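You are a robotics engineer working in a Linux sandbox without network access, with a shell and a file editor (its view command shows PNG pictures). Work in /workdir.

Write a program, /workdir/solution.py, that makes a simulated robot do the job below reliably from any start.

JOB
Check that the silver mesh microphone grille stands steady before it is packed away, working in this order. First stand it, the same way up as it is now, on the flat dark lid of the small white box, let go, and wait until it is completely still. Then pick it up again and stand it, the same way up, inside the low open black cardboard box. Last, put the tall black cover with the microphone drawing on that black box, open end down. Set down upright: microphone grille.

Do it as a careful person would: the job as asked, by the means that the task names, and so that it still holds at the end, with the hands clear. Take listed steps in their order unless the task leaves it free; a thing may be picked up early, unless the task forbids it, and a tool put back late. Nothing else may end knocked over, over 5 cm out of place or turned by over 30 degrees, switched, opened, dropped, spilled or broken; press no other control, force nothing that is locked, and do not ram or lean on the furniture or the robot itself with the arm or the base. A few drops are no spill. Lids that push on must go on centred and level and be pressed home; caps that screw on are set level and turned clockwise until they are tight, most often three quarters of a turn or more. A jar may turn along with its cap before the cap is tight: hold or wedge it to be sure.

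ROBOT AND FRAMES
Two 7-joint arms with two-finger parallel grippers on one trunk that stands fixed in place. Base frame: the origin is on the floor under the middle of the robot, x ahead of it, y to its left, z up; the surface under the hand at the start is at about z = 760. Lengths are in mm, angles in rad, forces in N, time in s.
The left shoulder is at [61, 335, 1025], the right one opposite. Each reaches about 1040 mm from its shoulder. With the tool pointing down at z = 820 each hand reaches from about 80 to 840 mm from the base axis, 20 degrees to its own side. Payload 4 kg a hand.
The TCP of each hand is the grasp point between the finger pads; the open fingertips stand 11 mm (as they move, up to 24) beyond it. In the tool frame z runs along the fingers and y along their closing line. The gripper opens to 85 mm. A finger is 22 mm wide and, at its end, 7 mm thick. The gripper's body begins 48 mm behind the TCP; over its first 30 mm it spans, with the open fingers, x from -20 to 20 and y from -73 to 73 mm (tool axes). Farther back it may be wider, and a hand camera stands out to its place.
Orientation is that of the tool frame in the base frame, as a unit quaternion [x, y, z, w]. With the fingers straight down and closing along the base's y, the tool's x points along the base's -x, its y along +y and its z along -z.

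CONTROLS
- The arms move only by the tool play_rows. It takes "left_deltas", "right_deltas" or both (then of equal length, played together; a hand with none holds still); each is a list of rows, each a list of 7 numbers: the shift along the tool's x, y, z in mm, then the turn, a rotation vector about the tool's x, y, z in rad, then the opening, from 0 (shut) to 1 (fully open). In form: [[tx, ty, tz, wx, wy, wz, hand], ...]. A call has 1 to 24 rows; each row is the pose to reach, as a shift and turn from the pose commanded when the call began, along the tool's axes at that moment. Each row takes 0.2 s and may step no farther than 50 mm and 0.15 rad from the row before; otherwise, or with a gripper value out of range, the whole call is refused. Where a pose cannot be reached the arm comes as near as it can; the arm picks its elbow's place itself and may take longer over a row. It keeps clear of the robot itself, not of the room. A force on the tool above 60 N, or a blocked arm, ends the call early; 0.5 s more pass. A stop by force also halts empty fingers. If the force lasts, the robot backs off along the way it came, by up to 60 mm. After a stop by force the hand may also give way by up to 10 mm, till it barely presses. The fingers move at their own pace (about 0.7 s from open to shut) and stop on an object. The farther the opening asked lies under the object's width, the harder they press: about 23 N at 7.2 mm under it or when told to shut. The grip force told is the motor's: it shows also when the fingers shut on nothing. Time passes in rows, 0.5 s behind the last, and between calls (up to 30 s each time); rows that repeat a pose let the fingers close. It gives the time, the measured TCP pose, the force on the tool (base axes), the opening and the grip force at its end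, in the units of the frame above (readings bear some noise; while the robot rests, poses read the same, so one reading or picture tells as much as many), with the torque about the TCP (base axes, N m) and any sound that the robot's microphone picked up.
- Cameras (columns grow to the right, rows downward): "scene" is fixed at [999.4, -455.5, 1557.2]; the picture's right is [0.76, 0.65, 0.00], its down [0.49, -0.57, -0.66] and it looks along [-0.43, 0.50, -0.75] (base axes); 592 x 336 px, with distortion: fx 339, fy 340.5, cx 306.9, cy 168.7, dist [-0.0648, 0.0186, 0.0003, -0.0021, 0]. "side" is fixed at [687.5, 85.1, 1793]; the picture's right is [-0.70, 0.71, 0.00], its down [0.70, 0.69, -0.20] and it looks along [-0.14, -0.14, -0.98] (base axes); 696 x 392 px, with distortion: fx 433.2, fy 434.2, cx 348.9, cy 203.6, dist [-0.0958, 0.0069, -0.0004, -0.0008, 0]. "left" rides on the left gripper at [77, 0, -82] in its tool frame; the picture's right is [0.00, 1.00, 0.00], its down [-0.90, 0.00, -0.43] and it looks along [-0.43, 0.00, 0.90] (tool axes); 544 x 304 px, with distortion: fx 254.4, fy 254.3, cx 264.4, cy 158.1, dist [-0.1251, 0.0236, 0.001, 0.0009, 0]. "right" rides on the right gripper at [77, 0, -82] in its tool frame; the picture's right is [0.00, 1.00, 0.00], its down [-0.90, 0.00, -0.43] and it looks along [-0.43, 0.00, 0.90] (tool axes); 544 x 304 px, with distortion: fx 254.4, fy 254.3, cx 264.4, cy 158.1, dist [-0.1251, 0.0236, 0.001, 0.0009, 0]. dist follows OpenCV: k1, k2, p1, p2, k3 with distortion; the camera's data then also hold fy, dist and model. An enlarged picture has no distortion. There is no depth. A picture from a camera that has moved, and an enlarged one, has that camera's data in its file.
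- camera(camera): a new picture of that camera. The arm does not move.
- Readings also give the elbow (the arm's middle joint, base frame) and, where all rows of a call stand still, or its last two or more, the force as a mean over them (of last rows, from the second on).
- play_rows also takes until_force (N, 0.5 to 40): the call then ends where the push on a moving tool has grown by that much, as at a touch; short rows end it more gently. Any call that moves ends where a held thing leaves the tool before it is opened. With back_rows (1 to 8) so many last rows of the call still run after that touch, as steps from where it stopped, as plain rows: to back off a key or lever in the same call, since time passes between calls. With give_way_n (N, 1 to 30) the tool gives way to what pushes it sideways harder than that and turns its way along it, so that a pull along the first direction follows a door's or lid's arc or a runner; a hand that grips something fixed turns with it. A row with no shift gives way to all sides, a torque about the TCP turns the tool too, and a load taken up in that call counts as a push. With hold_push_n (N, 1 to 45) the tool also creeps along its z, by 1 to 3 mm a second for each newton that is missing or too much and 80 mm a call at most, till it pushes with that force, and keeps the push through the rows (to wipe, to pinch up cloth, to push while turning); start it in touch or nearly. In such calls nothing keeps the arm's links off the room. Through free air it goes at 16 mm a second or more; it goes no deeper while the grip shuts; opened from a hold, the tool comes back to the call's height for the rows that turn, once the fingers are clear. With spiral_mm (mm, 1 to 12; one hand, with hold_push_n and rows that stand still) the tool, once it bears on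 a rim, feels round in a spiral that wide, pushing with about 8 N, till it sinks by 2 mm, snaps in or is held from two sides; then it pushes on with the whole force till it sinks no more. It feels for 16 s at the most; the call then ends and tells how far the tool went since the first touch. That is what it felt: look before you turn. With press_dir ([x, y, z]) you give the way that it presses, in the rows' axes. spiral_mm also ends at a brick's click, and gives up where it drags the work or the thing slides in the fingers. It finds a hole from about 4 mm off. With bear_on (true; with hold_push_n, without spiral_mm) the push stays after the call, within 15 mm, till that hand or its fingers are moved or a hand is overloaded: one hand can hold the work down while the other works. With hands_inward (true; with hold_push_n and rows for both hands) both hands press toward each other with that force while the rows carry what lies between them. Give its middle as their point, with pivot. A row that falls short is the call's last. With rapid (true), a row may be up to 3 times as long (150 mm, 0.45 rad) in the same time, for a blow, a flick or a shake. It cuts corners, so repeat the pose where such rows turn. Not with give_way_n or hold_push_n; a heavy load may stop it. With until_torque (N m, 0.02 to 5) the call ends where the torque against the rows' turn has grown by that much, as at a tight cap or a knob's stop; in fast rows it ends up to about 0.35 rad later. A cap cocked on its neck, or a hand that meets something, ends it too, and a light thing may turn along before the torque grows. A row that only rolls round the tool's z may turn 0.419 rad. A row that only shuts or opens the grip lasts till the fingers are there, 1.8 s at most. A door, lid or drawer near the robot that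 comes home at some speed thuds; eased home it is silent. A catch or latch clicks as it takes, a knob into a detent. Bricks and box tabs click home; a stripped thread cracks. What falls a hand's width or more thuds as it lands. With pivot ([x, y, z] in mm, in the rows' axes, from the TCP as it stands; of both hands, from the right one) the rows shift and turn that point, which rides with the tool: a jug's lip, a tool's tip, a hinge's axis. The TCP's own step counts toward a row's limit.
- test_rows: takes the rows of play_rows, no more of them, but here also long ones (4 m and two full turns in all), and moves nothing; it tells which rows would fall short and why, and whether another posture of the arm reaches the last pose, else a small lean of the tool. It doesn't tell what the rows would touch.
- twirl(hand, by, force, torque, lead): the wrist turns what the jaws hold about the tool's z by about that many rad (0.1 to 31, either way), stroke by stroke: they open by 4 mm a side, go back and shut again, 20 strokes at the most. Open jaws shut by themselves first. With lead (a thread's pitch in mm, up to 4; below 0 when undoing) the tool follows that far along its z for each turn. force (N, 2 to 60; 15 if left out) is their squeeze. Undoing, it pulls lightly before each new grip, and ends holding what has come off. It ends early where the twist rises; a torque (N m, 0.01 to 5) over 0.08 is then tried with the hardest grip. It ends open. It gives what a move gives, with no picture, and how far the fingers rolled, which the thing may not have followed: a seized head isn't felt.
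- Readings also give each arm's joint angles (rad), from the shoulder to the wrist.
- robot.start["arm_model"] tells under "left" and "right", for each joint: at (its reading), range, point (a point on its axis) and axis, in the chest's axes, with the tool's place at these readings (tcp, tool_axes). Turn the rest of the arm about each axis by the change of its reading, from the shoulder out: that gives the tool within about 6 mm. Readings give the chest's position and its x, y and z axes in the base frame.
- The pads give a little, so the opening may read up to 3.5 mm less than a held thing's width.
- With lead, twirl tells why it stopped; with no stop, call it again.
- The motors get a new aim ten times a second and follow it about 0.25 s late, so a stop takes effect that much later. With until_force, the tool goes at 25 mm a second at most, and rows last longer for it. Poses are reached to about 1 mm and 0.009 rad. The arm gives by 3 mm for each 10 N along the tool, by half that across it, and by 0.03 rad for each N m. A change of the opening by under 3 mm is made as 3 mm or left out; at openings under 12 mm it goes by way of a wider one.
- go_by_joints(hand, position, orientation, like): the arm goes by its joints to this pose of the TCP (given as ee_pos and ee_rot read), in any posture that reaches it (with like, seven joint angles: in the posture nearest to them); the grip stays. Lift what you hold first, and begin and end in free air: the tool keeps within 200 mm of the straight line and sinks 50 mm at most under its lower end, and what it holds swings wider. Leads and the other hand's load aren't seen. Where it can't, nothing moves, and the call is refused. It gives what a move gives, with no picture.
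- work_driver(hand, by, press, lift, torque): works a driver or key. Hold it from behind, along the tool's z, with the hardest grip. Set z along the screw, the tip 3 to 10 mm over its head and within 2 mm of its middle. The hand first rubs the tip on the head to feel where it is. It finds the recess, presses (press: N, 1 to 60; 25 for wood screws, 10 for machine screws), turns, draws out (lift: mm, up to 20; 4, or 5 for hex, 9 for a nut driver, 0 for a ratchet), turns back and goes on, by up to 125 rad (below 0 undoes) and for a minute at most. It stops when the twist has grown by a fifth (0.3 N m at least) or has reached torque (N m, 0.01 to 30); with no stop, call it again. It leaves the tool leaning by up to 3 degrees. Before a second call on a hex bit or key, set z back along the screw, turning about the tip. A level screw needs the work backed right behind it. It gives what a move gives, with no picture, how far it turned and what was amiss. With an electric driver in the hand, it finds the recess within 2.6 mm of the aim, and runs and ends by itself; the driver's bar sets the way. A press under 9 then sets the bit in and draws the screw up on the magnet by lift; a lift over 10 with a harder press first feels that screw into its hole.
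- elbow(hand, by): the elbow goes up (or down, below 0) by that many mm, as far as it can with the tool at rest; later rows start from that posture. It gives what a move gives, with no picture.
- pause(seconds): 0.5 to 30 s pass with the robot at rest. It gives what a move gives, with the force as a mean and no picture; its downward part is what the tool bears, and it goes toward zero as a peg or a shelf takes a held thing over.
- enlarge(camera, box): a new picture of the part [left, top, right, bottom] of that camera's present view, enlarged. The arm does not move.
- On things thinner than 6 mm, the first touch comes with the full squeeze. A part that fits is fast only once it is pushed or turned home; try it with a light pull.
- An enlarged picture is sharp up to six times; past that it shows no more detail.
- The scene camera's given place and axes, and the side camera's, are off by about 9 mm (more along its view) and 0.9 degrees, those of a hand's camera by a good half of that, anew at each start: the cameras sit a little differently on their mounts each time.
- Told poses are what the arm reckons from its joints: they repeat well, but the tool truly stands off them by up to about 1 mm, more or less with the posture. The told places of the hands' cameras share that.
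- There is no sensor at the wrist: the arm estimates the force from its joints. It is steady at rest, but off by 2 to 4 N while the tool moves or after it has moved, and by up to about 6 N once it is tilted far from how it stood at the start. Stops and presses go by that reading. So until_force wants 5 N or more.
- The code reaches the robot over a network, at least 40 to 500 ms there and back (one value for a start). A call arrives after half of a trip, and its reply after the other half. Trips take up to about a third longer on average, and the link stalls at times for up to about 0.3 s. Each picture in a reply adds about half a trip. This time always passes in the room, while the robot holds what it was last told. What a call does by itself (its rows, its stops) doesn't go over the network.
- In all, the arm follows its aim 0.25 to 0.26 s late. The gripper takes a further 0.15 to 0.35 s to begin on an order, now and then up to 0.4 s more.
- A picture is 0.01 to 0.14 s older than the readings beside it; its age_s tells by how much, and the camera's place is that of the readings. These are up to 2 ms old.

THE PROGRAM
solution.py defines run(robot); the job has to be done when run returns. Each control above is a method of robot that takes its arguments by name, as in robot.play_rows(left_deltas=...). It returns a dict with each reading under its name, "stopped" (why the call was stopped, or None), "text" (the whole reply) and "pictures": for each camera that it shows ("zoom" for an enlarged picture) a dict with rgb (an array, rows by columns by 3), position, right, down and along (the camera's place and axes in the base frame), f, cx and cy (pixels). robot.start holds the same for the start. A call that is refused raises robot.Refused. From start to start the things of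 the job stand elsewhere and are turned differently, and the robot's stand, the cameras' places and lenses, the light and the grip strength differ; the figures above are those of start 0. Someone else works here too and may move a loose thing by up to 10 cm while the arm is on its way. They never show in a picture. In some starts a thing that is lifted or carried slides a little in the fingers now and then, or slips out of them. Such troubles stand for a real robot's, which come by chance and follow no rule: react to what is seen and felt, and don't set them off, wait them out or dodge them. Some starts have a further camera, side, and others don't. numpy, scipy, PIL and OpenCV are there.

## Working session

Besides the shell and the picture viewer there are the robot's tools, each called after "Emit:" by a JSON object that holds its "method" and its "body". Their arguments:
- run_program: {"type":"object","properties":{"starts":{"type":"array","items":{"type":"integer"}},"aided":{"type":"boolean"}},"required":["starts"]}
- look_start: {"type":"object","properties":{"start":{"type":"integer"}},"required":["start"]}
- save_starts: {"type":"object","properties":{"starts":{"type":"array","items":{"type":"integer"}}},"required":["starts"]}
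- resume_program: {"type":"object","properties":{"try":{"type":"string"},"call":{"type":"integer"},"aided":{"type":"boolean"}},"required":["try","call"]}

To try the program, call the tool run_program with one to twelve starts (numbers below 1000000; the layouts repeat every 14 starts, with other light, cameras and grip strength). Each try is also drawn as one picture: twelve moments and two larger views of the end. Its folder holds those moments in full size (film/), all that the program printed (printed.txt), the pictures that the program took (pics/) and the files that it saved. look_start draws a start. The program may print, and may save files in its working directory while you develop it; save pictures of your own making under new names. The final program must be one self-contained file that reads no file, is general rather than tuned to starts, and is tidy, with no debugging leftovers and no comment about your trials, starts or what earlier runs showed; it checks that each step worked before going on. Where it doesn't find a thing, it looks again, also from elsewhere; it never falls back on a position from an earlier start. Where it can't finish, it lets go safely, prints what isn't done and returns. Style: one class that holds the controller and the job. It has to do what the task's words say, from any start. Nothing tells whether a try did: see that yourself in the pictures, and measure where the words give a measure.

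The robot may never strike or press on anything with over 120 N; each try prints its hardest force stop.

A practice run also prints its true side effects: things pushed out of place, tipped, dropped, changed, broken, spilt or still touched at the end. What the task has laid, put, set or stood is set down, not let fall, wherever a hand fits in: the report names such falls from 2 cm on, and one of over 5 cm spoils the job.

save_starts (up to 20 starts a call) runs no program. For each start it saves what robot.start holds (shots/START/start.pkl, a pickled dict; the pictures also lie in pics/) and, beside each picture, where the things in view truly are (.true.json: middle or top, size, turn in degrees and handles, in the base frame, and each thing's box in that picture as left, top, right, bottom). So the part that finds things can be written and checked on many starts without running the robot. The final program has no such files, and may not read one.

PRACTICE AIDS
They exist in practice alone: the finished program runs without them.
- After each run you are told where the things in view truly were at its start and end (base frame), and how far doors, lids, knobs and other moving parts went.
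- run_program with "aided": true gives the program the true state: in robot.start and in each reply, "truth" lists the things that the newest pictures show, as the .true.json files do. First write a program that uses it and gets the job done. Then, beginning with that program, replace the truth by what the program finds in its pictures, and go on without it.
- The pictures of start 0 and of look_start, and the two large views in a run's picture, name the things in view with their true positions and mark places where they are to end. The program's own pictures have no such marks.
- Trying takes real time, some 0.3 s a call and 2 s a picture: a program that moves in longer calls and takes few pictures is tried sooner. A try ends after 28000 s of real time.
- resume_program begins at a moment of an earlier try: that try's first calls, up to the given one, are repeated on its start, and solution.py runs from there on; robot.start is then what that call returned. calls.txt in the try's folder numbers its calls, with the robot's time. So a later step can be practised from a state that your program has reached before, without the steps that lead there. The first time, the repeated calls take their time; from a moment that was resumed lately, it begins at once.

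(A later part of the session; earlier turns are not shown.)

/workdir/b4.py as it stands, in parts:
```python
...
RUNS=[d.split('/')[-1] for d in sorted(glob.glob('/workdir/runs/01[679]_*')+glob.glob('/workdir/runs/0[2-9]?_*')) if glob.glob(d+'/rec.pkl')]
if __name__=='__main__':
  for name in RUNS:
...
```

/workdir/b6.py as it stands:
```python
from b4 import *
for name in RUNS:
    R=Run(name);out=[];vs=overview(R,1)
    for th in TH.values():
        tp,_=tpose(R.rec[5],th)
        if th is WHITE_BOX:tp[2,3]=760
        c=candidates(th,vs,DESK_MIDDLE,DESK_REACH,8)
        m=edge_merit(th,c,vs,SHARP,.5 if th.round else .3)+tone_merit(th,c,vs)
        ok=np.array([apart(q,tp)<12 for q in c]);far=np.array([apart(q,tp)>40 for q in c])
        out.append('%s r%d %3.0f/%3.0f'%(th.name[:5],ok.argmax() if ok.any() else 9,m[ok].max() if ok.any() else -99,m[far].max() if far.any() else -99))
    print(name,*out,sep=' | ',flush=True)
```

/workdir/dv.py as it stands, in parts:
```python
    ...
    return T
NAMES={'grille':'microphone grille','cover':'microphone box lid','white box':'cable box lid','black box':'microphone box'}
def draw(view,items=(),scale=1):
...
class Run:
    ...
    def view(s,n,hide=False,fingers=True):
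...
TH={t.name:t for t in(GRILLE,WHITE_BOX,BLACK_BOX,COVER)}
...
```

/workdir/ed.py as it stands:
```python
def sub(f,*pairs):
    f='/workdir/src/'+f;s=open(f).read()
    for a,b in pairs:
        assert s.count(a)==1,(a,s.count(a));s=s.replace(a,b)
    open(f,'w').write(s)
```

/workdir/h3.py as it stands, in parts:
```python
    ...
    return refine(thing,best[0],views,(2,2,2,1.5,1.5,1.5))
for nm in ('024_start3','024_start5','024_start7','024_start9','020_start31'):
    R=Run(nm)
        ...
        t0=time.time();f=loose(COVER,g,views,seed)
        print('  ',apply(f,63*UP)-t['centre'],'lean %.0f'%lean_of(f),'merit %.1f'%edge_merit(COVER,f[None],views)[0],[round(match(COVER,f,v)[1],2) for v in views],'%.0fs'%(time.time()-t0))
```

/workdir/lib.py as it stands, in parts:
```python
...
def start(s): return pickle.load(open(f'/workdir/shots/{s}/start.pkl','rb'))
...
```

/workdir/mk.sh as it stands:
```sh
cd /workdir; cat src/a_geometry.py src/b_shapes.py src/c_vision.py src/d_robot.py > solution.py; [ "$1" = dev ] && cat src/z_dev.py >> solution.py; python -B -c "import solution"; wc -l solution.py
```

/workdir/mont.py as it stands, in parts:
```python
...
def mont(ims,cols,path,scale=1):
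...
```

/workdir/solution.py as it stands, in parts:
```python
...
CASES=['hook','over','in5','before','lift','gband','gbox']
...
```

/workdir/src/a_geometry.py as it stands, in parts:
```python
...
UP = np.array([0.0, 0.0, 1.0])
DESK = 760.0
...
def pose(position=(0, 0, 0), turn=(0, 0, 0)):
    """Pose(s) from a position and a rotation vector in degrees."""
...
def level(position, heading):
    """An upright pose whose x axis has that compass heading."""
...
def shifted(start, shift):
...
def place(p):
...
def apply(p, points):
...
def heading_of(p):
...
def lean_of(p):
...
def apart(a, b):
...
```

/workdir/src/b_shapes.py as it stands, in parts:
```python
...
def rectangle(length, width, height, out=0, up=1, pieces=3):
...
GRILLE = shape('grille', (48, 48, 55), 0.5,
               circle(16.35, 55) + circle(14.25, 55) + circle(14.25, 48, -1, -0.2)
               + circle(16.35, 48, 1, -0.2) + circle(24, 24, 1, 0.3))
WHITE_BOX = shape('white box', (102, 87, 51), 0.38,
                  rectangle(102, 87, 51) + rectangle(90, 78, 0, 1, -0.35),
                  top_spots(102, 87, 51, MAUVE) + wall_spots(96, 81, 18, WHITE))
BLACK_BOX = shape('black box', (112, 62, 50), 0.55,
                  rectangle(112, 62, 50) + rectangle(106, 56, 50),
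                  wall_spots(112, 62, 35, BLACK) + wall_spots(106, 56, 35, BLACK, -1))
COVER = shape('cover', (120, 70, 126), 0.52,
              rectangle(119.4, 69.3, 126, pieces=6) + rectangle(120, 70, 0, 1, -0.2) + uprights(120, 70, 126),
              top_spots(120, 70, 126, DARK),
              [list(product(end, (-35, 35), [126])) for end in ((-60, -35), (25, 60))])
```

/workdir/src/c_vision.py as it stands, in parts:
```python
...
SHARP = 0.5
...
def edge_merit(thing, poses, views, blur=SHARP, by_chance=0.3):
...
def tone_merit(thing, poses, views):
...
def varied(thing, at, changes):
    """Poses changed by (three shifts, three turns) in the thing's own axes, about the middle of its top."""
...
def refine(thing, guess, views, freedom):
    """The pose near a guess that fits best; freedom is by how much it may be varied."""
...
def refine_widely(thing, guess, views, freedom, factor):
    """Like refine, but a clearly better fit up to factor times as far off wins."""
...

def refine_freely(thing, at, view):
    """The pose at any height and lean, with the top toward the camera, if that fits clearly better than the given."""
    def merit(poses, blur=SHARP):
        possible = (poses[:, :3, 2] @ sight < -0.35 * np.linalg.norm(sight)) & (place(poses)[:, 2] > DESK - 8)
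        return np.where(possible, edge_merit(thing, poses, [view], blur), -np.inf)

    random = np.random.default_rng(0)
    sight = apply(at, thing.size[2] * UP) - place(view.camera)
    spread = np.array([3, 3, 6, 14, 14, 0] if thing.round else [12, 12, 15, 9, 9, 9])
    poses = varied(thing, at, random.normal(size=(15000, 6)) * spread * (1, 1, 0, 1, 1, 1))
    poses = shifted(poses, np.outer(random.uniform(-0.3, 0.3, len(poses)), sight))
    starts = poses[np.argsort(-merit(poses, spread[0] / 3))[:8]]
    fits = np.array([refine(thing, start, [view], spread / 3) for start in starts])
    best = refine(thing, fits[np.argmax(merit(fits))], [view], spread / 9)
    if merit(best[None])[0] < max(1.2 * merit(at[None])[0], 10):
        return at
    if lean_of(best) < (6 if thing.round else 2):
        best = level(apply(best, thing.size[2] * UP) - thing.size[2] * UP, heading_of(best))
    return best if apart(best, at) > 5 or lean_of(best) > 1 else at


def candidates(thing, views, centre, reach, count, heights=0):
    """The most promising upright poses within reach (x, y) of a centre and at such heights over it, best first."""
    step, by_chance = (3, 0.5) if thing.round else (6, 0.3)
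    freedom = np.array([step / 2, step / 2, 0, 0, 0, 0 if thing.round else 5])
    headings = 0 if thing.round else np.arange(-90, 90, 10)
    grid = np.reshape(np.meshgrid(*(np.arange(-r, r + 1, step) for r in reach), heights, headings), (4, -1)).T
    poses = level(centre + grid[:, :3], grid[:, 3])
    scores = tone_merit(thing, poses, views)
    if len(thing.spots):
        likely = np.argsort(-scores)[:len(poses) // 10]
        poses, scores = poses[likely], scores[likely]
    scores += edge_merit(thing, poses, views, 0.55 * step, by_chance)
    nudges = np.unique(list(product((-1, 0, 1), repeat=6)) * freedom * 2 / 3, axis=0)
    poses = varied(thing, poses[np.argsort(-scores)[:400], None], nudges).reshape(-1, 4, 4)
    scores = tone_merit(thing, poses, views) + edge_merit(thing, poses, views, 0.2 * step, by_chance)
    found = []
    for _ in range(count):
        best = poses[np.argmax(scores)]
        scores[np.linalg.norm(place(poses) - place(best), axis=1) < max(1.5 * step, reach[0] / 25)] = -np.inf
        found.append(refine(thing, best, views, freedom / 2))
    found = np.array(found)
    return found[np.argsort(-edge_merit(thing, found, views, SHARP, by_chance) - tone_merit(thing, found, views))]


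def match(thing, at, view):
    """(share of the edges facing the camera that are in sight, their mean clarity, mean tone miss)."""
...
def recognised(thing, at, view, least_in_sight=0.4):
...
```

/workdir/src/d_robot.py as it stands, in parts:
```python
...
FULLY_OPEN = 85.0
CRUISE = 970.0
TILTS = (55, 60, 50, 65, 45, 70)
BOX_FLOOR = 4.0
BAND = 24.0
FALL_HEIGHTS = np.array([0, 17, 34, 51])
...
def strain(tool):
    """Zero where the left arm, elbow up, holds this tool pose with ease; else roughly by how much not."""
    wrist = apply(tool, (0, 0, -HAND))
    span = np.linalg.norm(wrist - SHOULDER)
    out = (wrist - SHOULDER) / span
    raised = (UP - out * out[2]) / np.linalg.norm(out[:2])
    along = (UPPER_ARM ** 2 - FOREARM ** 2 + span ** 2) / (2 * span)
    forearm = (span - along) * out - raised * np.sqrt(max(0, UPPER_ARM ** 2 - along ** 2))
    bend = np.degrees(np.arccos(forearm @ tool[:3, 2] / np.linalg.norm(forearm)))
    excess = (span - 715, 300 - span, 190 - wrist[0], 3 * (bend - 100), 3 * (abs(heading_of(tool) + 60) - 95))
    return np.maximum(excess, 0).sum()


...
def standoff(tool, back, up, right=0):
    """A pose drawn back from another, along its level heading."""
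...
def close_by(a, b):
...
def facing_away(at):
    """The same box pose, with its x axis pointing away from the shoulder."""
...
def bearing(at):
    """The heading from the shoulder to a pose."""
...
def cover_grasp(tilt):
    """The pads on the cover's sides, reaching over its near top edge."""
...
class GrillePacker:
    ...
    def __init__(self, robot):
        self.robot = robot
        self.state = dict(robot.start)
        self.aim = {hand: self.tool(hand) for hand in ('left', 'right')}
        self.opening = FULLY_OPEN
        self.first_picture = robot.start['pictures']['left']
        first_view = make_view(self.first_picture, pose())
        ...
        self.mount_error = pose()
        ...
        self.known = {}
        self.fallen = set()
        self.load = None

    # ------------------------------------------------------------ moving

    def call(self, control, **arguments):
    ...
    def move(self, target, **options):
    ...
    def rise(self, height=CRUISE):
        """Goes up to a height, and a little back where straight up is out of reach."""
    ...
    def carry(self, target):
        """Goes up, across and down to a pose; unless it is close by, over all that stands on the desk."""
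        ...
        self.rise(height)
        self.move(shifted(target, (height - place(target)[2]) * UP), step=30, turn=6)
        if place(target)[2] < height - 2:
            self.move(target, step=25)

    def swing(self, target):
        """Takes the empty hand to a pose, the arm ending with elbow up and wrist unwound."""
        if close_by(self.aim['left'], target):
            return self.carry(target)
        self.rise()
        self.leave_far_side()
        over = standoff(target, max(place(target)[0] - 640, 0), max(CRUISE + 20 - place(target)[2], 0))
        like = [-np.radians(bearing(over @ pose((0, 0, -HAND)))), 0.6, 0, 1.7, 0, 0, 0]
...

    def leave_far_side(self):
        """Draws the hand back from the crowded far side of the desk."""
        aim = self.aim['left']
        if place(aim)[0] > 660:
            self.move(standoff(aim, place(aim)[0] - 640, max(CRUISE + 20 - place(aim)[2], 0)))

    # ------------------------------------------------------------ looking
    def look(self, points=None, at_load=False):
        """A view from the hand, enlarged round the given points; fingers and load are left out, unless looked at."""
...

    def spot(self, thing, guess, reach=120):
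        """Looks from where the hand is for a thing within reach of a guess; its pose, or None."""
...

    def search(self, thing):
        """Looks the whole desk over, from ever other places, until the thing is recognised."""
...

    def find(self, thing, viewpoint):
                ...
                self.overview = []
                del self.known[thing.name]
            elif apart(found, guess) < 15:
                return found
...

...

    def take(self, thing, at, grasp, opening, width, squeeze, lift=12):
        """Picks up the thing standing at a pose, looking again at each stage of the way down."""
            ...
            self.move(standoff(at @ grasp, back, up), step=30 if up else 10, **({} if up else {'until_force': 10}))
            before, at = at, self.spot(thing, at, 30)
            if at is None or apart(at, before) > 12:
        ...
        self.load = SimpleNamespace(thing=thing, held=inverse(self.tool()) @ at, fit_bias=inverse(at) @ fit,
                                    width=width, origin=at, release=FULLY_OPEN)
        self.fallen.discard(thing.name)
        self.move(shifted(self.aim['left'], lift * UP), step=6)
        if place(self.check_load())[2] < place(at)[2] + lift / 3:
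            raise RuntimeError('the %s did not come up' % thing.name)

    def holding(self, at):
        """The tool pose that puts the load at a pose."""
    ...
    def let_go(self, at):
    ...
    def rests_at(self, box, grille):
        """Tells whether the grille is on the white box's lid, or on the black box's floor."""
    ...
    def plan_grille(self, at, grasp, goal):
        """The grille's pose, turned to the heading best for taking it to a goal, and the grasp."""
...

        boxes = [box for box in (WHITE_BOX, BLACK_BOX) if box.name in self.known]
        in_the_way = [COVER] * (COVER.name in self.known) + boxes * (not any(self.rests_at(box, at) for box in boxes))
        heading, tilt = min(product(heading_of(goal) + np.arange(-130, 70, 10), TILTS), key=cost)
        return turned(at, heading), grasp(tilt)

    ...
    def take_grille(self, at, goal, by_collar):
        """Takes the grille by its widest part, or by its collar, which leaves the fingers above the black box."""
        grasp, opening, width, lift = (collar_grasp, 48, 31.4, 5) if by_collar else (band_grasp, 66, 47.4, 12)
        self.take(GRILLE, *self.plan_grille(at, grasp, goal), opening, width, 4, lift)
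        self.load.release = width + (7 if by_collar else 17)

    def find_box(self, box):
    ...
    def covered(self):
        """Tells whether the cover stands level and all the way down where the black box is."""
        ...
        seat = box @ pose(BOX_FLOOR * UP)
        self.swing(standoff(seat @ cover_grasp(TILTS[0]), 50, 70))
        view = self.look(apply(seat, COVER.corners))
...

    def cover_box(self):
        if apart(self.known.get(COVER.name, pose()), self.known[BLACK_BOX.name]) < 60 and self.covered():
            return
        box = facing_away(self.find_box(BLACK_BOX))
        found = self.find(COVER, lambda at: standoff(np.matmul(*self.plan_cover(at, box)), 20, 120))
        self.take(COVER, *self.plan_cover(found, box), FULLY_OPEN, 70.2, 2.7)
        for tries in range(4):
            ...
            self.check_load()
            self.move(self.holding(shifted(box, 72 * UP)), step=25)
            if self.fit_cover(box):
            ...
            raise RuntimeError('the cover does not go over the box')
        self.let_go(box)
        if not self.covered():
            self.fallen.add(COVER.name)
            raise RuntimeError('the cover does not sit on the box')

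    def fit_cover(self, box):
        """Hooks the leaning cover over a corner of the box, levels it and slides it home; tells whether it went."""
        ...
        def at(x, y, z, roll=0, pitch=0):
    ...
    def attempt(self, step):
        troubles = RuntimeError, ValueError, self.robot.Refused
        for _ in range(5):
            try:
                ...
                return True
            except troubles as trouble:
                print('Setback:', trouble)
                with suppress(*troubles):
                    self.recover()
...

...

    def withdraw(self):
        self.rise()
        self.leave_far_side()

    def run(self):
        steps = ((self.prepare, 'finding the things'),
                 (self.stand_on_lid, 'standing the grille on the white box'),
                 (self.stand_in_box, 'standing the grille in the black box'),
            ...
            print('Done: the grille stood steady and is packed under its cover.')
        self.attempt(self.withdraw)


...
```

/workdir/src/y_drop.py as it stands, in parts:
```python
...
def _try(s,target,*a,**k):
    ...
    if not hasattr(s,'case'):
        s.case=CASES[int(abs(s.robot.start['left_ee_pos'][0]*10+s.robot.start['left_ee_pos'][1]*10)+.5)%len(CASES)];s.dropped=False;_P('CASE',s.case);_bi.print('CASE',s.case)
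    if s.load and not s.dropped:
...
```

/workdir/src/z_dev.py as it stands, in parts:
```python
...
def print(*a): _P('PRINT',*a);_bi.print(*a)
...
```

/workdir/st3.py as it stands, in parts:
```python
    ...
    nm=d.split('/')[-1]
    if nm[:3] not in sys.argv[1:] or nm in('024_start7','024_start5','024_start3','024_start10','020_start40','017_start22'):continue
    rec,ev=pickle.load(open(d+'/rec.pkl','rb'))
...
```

```bash
cd /workdir; cat > h4.py <<'EOF'
from dv import *
import sys
def fallen_pose(thing,near,views,seed=0):
    random=np.random.default_rng(seed)
    count,coarse=(100000,1.8) if thing.round else (100000,7)
    spread=np.array([45,45,25,7,7,0] if thing.round else [55,55,25,6,14,16])
    poses=varied(thing,near,random.normal(size=(count,6))*spread)
    for blur,k in zip(coarse*np.array([1,.65,.45,.3]),(400,200,100,40)):
        low=(poses[:,2,:3]@thing.edges[:,0].T).min(1)+poses[:,2,3] if not thing.round else poses[:,2,3]
        poses=poses[(low>DESK-8)&(low<DESK+60)]
        sc=edge_merit(thing,poses,views,blur,.5 if thing.round else .3)+tone_merit(thing,poses,views)
        best=poses[np.argsort(-sc)[:k]]
        poses=varied(thing,best[:,None],random.normal(size=(8000//k,6))*(spread>0)*np.r_[[blur]*3,[4*blur/coarse]*3]).reshape(-1,4,4)
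    return refine(thing,best[0],views,(spread>0)*np.r_[[coarse/3]*3,[1.5]*3])
L=((420,150,1090),(380,20,1080),(370,130,1070),(640,-130,1020),(600,40,1040))
def survey(R,after): return [i for i,r in enumerate(R.rec,1) if i>after and min(np.linalg.norm(place(r['tool'])-p) for p in L)<3][:5]
def test(nm,th,after,lost=None):
    R=Run(nm);look=survey(R,after)
    if len(look)<5:return print(nm,'no survey')
    t=R.rec[look[-1]-1]['T'][NAMES[th.name]];views=[R.view(i) for i in look]
    for v in views:v.camera=v.told@R.rec[look[-1]]['me']
    for seed in range(2):
        rs=np.random.default_rng(seed+len(nm));a=rs.uniform(0,6.3)
        g=level((*(lost or np.add(t['centre'][:2],60*np.array([np.cos(a),np.sin(a)]))),DESK+25),-25 if lost else t['yaw']+105)
        t0=time.time();f=fallen_pose(th,g,views,seed)
        print(nm,th.name,apply(f,th.size[2]/2*UP)-t['centre'],'lean %.0f/%d'%(lean_of(f),t['tilt']),'merit %.1f'%edge_merit(th,f[None],views)[0],'%.0fs'%(time.time()-t0))
if __name__=='__main__':
    test('024_start9',COVER,80,(520,-135));test('024_start3',COVER,77,(888,4));test('024_start7',COVER,74,(802,48))
    test('020_start40',GRILLE,55);test('024_start10',GRILLE,55);test('024_start3',GRILLE,0)
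    for k in (30,31,32,33,34):test('020_start%d'%k,GRILLE,0)
EOF
python h4.py | sed 's/np.float[0-9]*//g'
```

```text
024_start9 cover [-8.85 36.94  1.  ] lean 7/0 merit 11.9 4s
024_start9 cover [-8.8  37.24  1.06] lean 7/0 merit 12.2 4s
024_start3 cover [ 0.57 -0.72 -1.6 ] lean 24/23 merit 30.7 4s
024_start3 cover [ 0.59 -0.76 -1.61] lean 24/23 merit 30.7 4s
024_start7 cover [-0.17  0.53 -1.52] lean 11/10 merit 29.1 4s
024_start7 cover [-0.21  0.52 -1.51] lean 11/10 merit 29.1 4s
020_start40 grille [146.84 127.72 -10.49] lean 32/17 merit 38.0 6s
020_start40 grille [ 38.23  -3.37 -47.3 ] lean 21/17 merit 31.7 7s
024_start10 grille [ 0.25 -1.13 -9.68] lean 21/117 merit 44.6 6s
024_start10 grille [ 0.08 -1.22 -9.55] lean 21/117 merit 44.8 5s
024_start3 grille [ 2.14 -1.5  -0.52] lean 3/0 merit 41.7 5s
024_start3 grille [ 2.1  -1.46 -0.39] lean 3/0 merit 41.7 5s
020_start30 grille [-6.    0.37 -5.77] lean 4/0 merit 28.3 6s
020_start30 grille [-5.88  0.34 -5.67] lean 4/0 merit 28.3 6s
020_start31 grille [ 1.71 -0.63 -0.02] lean 3/0 merit 48.1 5s
020_start31 grille [ 1.7  -0.61 -0.02] lean 3/0 merit 48.1 5s
020_start32 grille [ 0.93 -2.07  0.03] lean 3/0 merit 53.6 6s
020_start32 grille [ 0.95 -2.04  0.12] lean 2/0 merit 53.6 5s
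020_start33 grille [-1.93  0.2   5.06] lean 3/0 merit 41.6 6s
020_start33 grille [-0.91  0.1   8.36] lean 3/0 merit 41.5 6s
020_start34 grille [ 0.1  -2.83  0.99] lean 4/0 merit 19.7 5s
020_start34 grille [ 0.13 -2.74  1.23] lean 4/0 merit 19.7 6s
```

```bash
cd /workdir; cp -r src src_024; python - <<'EOF'
from ed import sub
import re
s=open('src/c_vision.py').read()
a=s.index('def refine_freely');b=s.index('def candidates')
s=s[:a]+'''def refine_grille(at, view):
    """The grille's pose at any height and modest lean, if that fits clearly better than the given."""
    def merit(poses, blur=SHARP):
        possible = (poses[:, 2, 2] > 0.82) & (place(poses)[:, 2] > DESK - 8)
        return np.where(possible, edge_merit(GRILLE, poses, [view], blur), -np.inf)

    random = np.random.default_rng(0)
    sight = apply(at, GRILLE.size[2] * UP) - place(view.camera)
    spread = np.array([3, 3, 6, 14, 14, 0])
    poses = varied(GRILLE, at, random.normal(size=(15000, 6)) * spread * (1, 1, 0, 1, 1, 1))
    poses = shifted(poses, np.outer(random.uniform(-0.3, 0.3, len(poses)), sight))
    fits = np.array([refine(GRILLE, start, [view], spread / 3) for start in poses[np.argsort(-merit(poses, 1))[:8]]])
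    best = refine(GRILLE, fits[np.argmax(merit(fits))], [view], spread / 9)
    if merit(best[None])[0] < 1.2 * merit(at[None])[0] or match(GRILLE, best, view)[1] < GRILLE.least_clarity + 0.1:
        return at
    best = straightened(GRILLE, best, 6)
    return best if apart(best, at) > 5 or lean_of(best) > 1 else at


def fallen_cover(near, views):
    """The cover's pose, standing or leaning on other things, about where it was lost."""
    random = np.random.default_rng(0)
    poses = varied(COVER, near, random.normal(size=(100000, 6)) * (55, 55, 25, 6, 14, 16))
    for blur, kept in ((7, 400), (4.5, 200), (3, 100), (2, 40)):
        lowest = (poses[:, 2, :3] @ COVER.corners.T).min(1) + place(poses)[:, 2]
        poses = poses[(lowest > DESK - 8) & (lowest < DESK + 60) & (poses[:, 2, 2] > 0.82)]
        best = poses[np.argsort(-edge_merit(COVER, poses, views, blur) - tone_merit(COVER, poses, views))[:kept]]
        changes = random.normal(size=(8000 // kept, 6)) * blur * (1, 1, 1, 0.6, 0.6, 0.6)
        poses = varied(COVER, best[:, None], changes).reshape(-1, 4, 4)
    found = straightened(COVER, refine(COVER, best[0], views, (2, 2, 2, 1.5, 1.5, 1.5)), 2.5)
    if lean_of(found) < 1 and place(found)[2] < DESK + 4:
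        found[2, 3] = DESK
    return found


def straightened(thing, at, most_lean):
    """Upright, with the top where it is, unless it leans by more than that."""
    top = thing.size[2] * UP
    return level(apply(at, top) - top, heading_of(at)) if lean_of(at) < most_lean else at


'''+s[b:]
open('src/c_vision.py','w').write(s)
sub('b_shapes.py',("(102, 87, 51), 0.38","(102, 87, 51), 0.4"),("(112, 62, 50), 0.55","(112, 62, 50), 0.58"),("(120, 70, 126), 0.52","(120, 70, 126), 0.46"))
sub('d_robot.py',
('''    """Zero where the left arm, elbow up, holds this tool pose with ease; else roughly by how much not."""''',
 '''    """Zero where the left arm, elbow up, holds this tool pose with ease and safety; else roughly by how much not."""'''),
('''    excess = (span - 715, 300 - span, 190 - wrist[0], 3 * (bend - 100), 3 * (abs(heading_of(tool) + 60) - 95))
''','''    askew = abs(heading_of(tool) - bearing(tool)) if place(tool)[0] > FAR_SIDE + 80 else 0
    excess = (span - 715, 300 - span, 190 - wrist[0], 3 * (bend - 100), 3 * (abs(heading_of(tool) + 60) - 95),
              3 * (askew - 30))
'''),
("CRUISE = 970.0\n","CRUISE = 970.0\nFAR_SIDE = 640.0\n"),
("        self.load = None\n\n    # ---","        self.load = None\n        self.troubles = RuntimeError, ValueError, robot.Refused\n\n    # ---"),
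('''        self.move(shifted(target, (height - place(target)[2]) * UP), step=30, turn=6)
        if place(target)[2] < height - 2:
            self.move(target, step=25)
''','''        step = self.load.pace if self.load else 30
        self.move(shifted(target, (height - place(target)[2]) * UP), step=step, turn=6)
        if place(target)[2] < height - 2:
            self.move(target, step=step)
'''),
('''        if close_by(self.aim['left'], target):
            return self.carry(target)
        self.rise()
        self.leave_far_side()
        over = standoff(target, max(place(target)[0] - 640, 0)''','''        if strain(target) > 25:
            raise RuntimeError('the place is out of safe reach')
        if close_by(self.aim['left'], target):
            return self.carry(target)
        self.withdraw()
        over = standoff(target, max(place(target)[0] - FAR_SIDE, 0)'''),
('''    def leave_far_side(self):
        """Draws the hand back from the crowded far side of the desk."""
        aim = self.aim['left']
        if place(aim)[0] > 660:
            self.move(standoff(aim, place(aim)[0] - 640, max(CRUISE + 20 - place(aim)[2], 0)))
''','''    def withdraw(self):
        """Takes the hand up, and back from the crowded far side of the desk."""
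        self.rise()
        x, _, z = place(self.aim['left'])
        if x > FAR_SIDE + 20:
            self.move(shifted(self.aim['left'], (FAR_SIDE - x, 0.4 * (x - FAR_SIDE), max(CRUISE + 20 - z, 0))))
'''),
('''    def withdraw(self):
        self.rise()
        self.leave_far_side()

''',''),
("        self.attempt(self.withdraw)\n","        with suppress(*self.troubles):\n            self.withdraw()\n"),
("        troubles = RuntimeError, ValueError, self.robot.Refused\n",""),
("except troubles as trouble","except self.troubles as trouble"),("with suppress(*troubles)","with suppress(*self.troubles)"),
("                del self.known[thing.name]\n",""),
('''        boxes = [box for box in (WHITE_BOX, BLACK_BOX) if box.name in self.known]
        in_the_way = [COVER] * (COVER.name in self.known) + boxes * (not any(self.rests_at(box, at) for box in boxes))
''','''        boxes = WHITE_BOX, BLACK_BOX
        in_the_way = (COVER,) if any(self.rests_at(box, at) for box in boxes) else (COVER, *boxes)
'''),
("def take(self, thing, at, grasp, opening, width, squeeze, lift=12):","def take(self, thing, at, grasp, opening, width, squeeze, release, pace):"),
("before, at = at, self.spot(thing, at, 30)","before, at = at, self.examine(thing, at)"),
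("origin=at, release=FULLY_OPEN)","origin=at, release=release, pace=pace)"),
("lift * UP), step=6)","11 * UP), step=6)"),("place(at)[2] + lift / 3","place(at)[2] + 4"),
('''        grasp, opening, width, lift = (collar_grasp, 48, 31.4, 5) if by_collar else (band_grasp, 66, 47.4, 12)
        self.take(GRILLE, *self.plan_grille(at, grasp, goal), opening, width, 4, lift)
        self.load.release = width + (7 if by_collar else 17)
''','''        if by_collar:
            self.take(GRILLE, *self.plan_grille(at, collar_grasp, goal), 48, width=31.4, squeeze=4, release=38.4, pace=5)
        else:
            self.take(GRILLE, *self.plan_grille(at, band_grasp, goal), 66, width=47.4, squeeze=4, release=64.4, pace=28)
'''),
("FULLY_OPEN, 70.2, 2.7)","FULLY_OPEN, width=70.2, squeeze=2.7, release=FULLY_OPEN, pace=22)"),
("self.move(self.holding(shifted(box, 72 * UP)), step=25)","self.move(self.holding(shifted(box, 72 * UP)), step=self.load.pace)"),
("cover_grasp(TILTS[0]), 50, 70))","cover_grasp(TILTS[0]), 50, 95))"),
('''        if apart(self.known.get(COVER.name, pose()), self.known[BLACK_BOX.name]) < 60 and self.covered():
            return
        box = facing_away(self.find_box(BLACK_BOX))
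''','''        if COVER.name not in self.fallen:
            self.find_box(BLACK_BOX)
        elif apart(self.known[COVER.name], self.known[BLACK_BOX.name]) < 60 and self.covered():
            return
        else:
            self.survey()
            self.known[COVER.name] = fallen_cover(self.known[COVER.name], self.overview)
        box = facing_away(self.known[BLACK_BOX.name])
'''),
('''        self.let_go(box)
        if not self.covered():
            self.fallen.add(COVER.name)
''','''        self.fallen.add(COVER.name)
        self.let_go(box)
        if not self.covered():
'''))
s=open('src/d_robot.py').read()
a=s.index('    def spot(');b=s.index('    def search(')
s=s[:a]+'''    def examine(self, thing, guess):
        """Measures a thing in a close view of where it is thought to be; its pose, or None."""
        view = self.look(apply(guess, thing.corners))
        found = refine_widely(thing, guess, [view], np.array([1.5, 1.5, 0, 0, 0, 0 if thing.round else 1.5]), 4)
        found = refine_grille(found, view) if thing is GRILLE else found
        if not recognised(thing, found, view):
            return None
        self.known[thing.name] = found
        return found

    def spot(self, thing, guess, reach=120):
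        """Looks from where the hand is for a thing within reach of a guess; its pose, or None."""
        if thing is COVER and lean_of(guess) > 1:
            return self.examine(thing, guess)
        heights = FALL_HEIGHTS + DESK - place(guess)[2] if thing is GRILLE and thing.name in self.unsettled else 0
        for candidate in candidates(thing, [self.look()], place(guess), (reach, reach), 6, heights)[:3]:
            turn = (heading_of(candidate) - heading_of(guess) + 90) % 180 - 90
            found = self.examine(thing, level(place(candidate), heading_of(guess) + (0 if thing.round else turn)))
            if found is not None:
                return found
        return None

'''+s[b:]
s=s.replace('self.fallen','self.unsettled')
s=s.replace("heights = FALL_HEIGHTS if thing.name in self.unsettled or thing.round and sidestep else 0","heights = FALL_HEIGHTS if thing is GRILLE and (sidestep or thing.name in self.unsettled) else 0")
open('src/d_robot.py','w').write(s)
EOF
sh mk.sh dev; cat > h5.py <<'EOF'
# replay the close views of recorded runs through examine's fit
from dv import *
import sys,collections
for nm in sys.argv[1:]:
    R=Run(nm);out=collections.defaultdict(list)
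    for e in R.ev:
        if e['where'][-1]=='spot' and e['ok'] and e['err'] is not None:
            th=TH[e['thing']];v=R.view(e['pic'],hide=True);t0=time.time()
            f=refine_widely(th,e['at']@pose((3,-2,0)),[v],np.array([1.5,1.5,0,0,0,0 if th.round else 1.5]),4)
            if th is GRILLE:f=refine_grille(f,v)
            t=v.r['T'][NAMES[th.name]];err=np.linalg.norm((apply(f,th.size[2]/2*UP)-t['centre'])[:2])
            out[th.name].append('%.1f>%.1f%s'%(np.linalg.norm(e['err'][:2]),err,'' if recognised(th,f,v) else '!'))
    print(nm,{k:' '.join(v) for k,v in out.items()})
EOF
python h5.py 020_start37 019_start29 022_start40 024_start4
```

```text
1049 solution.py
020_start37 {'white box': '4.1>4.1 12.9>12.9', 'black box': '3.3>3.3 2.5>2.5 2.7>2.7 2.5>2.5 3.4>3.4', 'cover': '2.5>2.5 1.9>1.9 2.4>2.3 1.5>1.5', 'grille': '1.5>1.5 1.6>1.6 1.6>1.6 1.7>1.7 2.5>2.5 2.5>2.5 2.8>2.7 2.5>2.5 2.2>2.2 3.4>3.4'}
019_start29 {'white box': '1.7>1.7 1.8>1.8', 'black box': '0.9>0.9 1.5>1.6 2.0>2.0 1.9>1.9 1.7>1.7', 'cover': '1.7>1.7 1.9>1.9 1.9>1.9 1.6>1.7', 'grille': '1.5>1.5 1.8>1.8 1.3>1.3 1.0>1.0 1.7>1.7 1.4>1.4 1.6>1.6 1.6>1.6 1.0>1.0 1.6>1.6'}
022_start40 {'black box': '1.0>1.7 0.7>1.1 0.5>1.4 0.4>1.0 1.9>1.5', 'grille': '0.5>0.5 0.3>1.5 0.4>0.7 0.9>1.0 0.8>0.7 0.2>1.4 0.8>1.0 0.8>0.4 0.8>0.7 1.4>0.4', 'white box': '2.3>3.6', 'cover': '1.0>0.2 0.9>0.6 0.8>0.8'}
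024_start4 {'white box': '2.6>2.7 2.1>2.1', 'black box': '2.8>2.8 0.5>0.5 0.3>0.3 0.4>0.4 0.3>0.3 2.0>2.0', 'cover': '0.9>0.9 0.6>0.6 1.0>1.0 0.9>0.9', 'grille': '0.7>0.7 0.1>0.1 0.3>0.3 0.4>0.4 0.5>0.5 0.6>0.6 0.6>0.6 0.4>0.4 0.5>0.5 1.5>1.5 1.5>0.3 1.6>1.6 1.1>1.1 2.0>2.0'}
```

```bash
cd /workdir; python - <<'EOF'
from dv import *
import b6 if False else None
EOF
python - <<'EOF'
from dv import *
ims=[]
for nm,pic in (('020_start37',15),('024_start10',15),('024_start4',15)):
    R=Run(nm);v=R.view(pic);e=[e for e in R.ev if e['pic']==pic][0]
    tp=level((*v.r['T']['cable box lid']['centre'][:2],760),heading_of(e['at']));f=refine(WHITE_BOX,tp,[v],(1.5,1.5,0,0,0,1.5))
    print(nm,place(f)-place(tp),match(WHITE_BOX,f,v),edge_merit(WHITE_BOX,np.array([f,e['at']]),[v]),tone_merit(WHITE_BOX,np.array([f,e['at']]),[v]),edge_merit(WHITE_BOX,np.array([f,e['at']]),[v],1.9))
    w=R.view(pic-1);g=[x for x in R.ev if x['thing']=='white box'][0]['at']
    print([(place(c)-place(tp))[:2].round(0).tolist() for c in candidates(WHITE_BOX,[w],place(g),(120,120),6)], place(w.camera))
    ims.append(cv2.resize(draw(v,[(WHITE_BOX,f)]),(544,304)))
mont(ims,2,'v/a.png')
EOF
```

```text
020_start37 [-3.26  0.6   0.  ] (np.float64(1.0), np.float32(0.5343765), np.float64(0.0)) [2.81 1.79] [2.25 2.25] [1.73 2.43]
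[[-12.0, 3.0], [-3.0, -1.0], [-0.0, 13.0], [-7.0, -6.0], [7.0, -5.0], [-6.0, 17.0]] [ 765.46  -34.83 1042.25]
024_start10 [-0.92  3.4   0.  ] (np.float64(1.0), np.float32(0.52770275), np.float64(0.0)) [2.73 1.03] [2.25 2.25] [1.8  2.32]
[[-12.0, 7.0], [-12.0, 7.0], [-0.0, 3.0], [-5.0, -8.0], [1.0, 17.0], [10.0, -3.0]] [ 752.14  -75.39 1051.01]
024_start4 [-1.12  1.81  0.  ] (np.float64(1.0), np.float32(0.56430423), np.float64(0.0)) [3.17 3.18] [2.25 2.25] [1.78 1.79]
[[-0.0, 3.0], [-1.0, 2.0], [-11.0, 7.0], [-5.0, -8.0], [3.0, 22.0], [-7.0, 18.0]] [ 808.73  -81.23 1042.56]  File "<stdin>", line 2
    import b6 if False else None
              ^^
SyntaxError: invalid syntax
```

View /workdir/v/a.png

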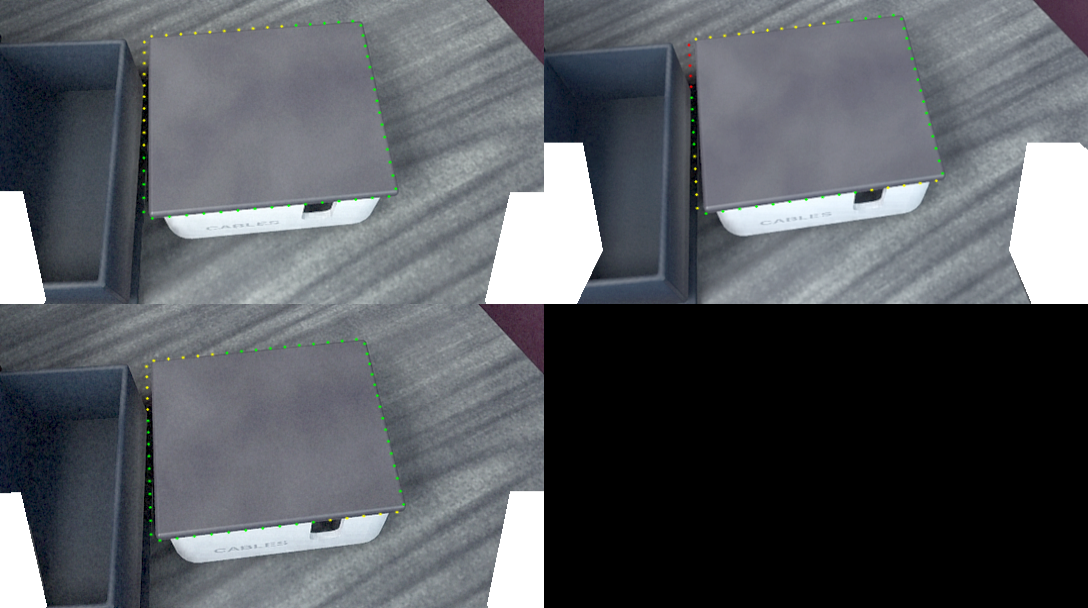

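```bash
cd /workdir; python - <<'EOF'
from ed import sub
sub('b_shapes.py',("rectangle(90, 78, 0, 1, -0.35)","rectangle(90, 78, 0, 1, -0.18)"))
EOF
cat > h6.py <<'EOF'
from dv import *
import sys
for d in sorted(glob.glob('/workdir/runs/02[04]_start*')):
    R=Run(d.split('/')[-1]);es=[x for x in R.ev if x['thing']=='white box'];e=[x for x in es if x['where'][-2]=='find'][0];pic=e['pic']
    v=R.view(pic);w=R.view(pic-1);t=np.array(v.r['T']['cable box lid']['centre'][:2])
    c=candidates(WHITE_BOX,[w],place(es[0]['at']),(120,120),6)[0];turn=(heading_of(c)-heading_of(es[0]['at'])+90)%180-90
    f=refine_widely(WHITE_BOX,c,[v],np.array([1.5,1.5,0,0,0,1.5]),4)
    print(d[14:],'%.0f %.0f %.2f'%(np.linalg.norm(place(c)[:2]-t),np.linalg.norm(place(f)[:2]-t),match(WHITE_BOX,f,v)[1]),end=' | ')
EOF
python h6.py
```

```text
020_start30 2 2 0.55 | 020_start31 3 4 0.60 | 020_start32 2 3 0.55 | 020_start33 3 4 0.56 | 020_start34 2 2 0.51 | 020_start35 1 1 0.56 | 020_start36 3 2 0.58 | 020_start37 4 5 0.54 | 020_start38 2 4 0.60 | 020_start39 0 2 0.58 | 020_start40 3 3 0.60 | 020_start41 4 4 0.55 | 024_start0 1 2 0.57 | 024_start1 4 3 0.58 | 024_start10 4 3 0.58 | 024_start3 2 3 0.56 | 024_start4 3 2 0.60 | 024_start5 4 3 0.56 | 024_start7 3 2 0.60 | 024_start9 1 3 0.56 | 
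```

```bash
cd /workdir; python - <<'EOF'
s=open('src/y_drop.py').read()
s=s.replace("s.case=CASES[int(abs(s.robot.start['left_ee_pos'][0]*10+s.robot.start['left_ee_pos'][1]*10)+.5)%len(CASES)]","s.case=CASES.get(int(s.robot.start['left_ee_pos'][2]),'none')").replace("go={","go={'none':False,")
open('src/y_drop.py','w').write(s)
EOF
sh mk.sh dev; echo "CASES={1047:'hook',1062:'hook',1089:'over',1123:'before',1119:'in5',1039:'before'}" >> solution.py; cat src/y_drop.py >> solution.py; python -B -c "import solution"
```

```text
1049 solution.py
```

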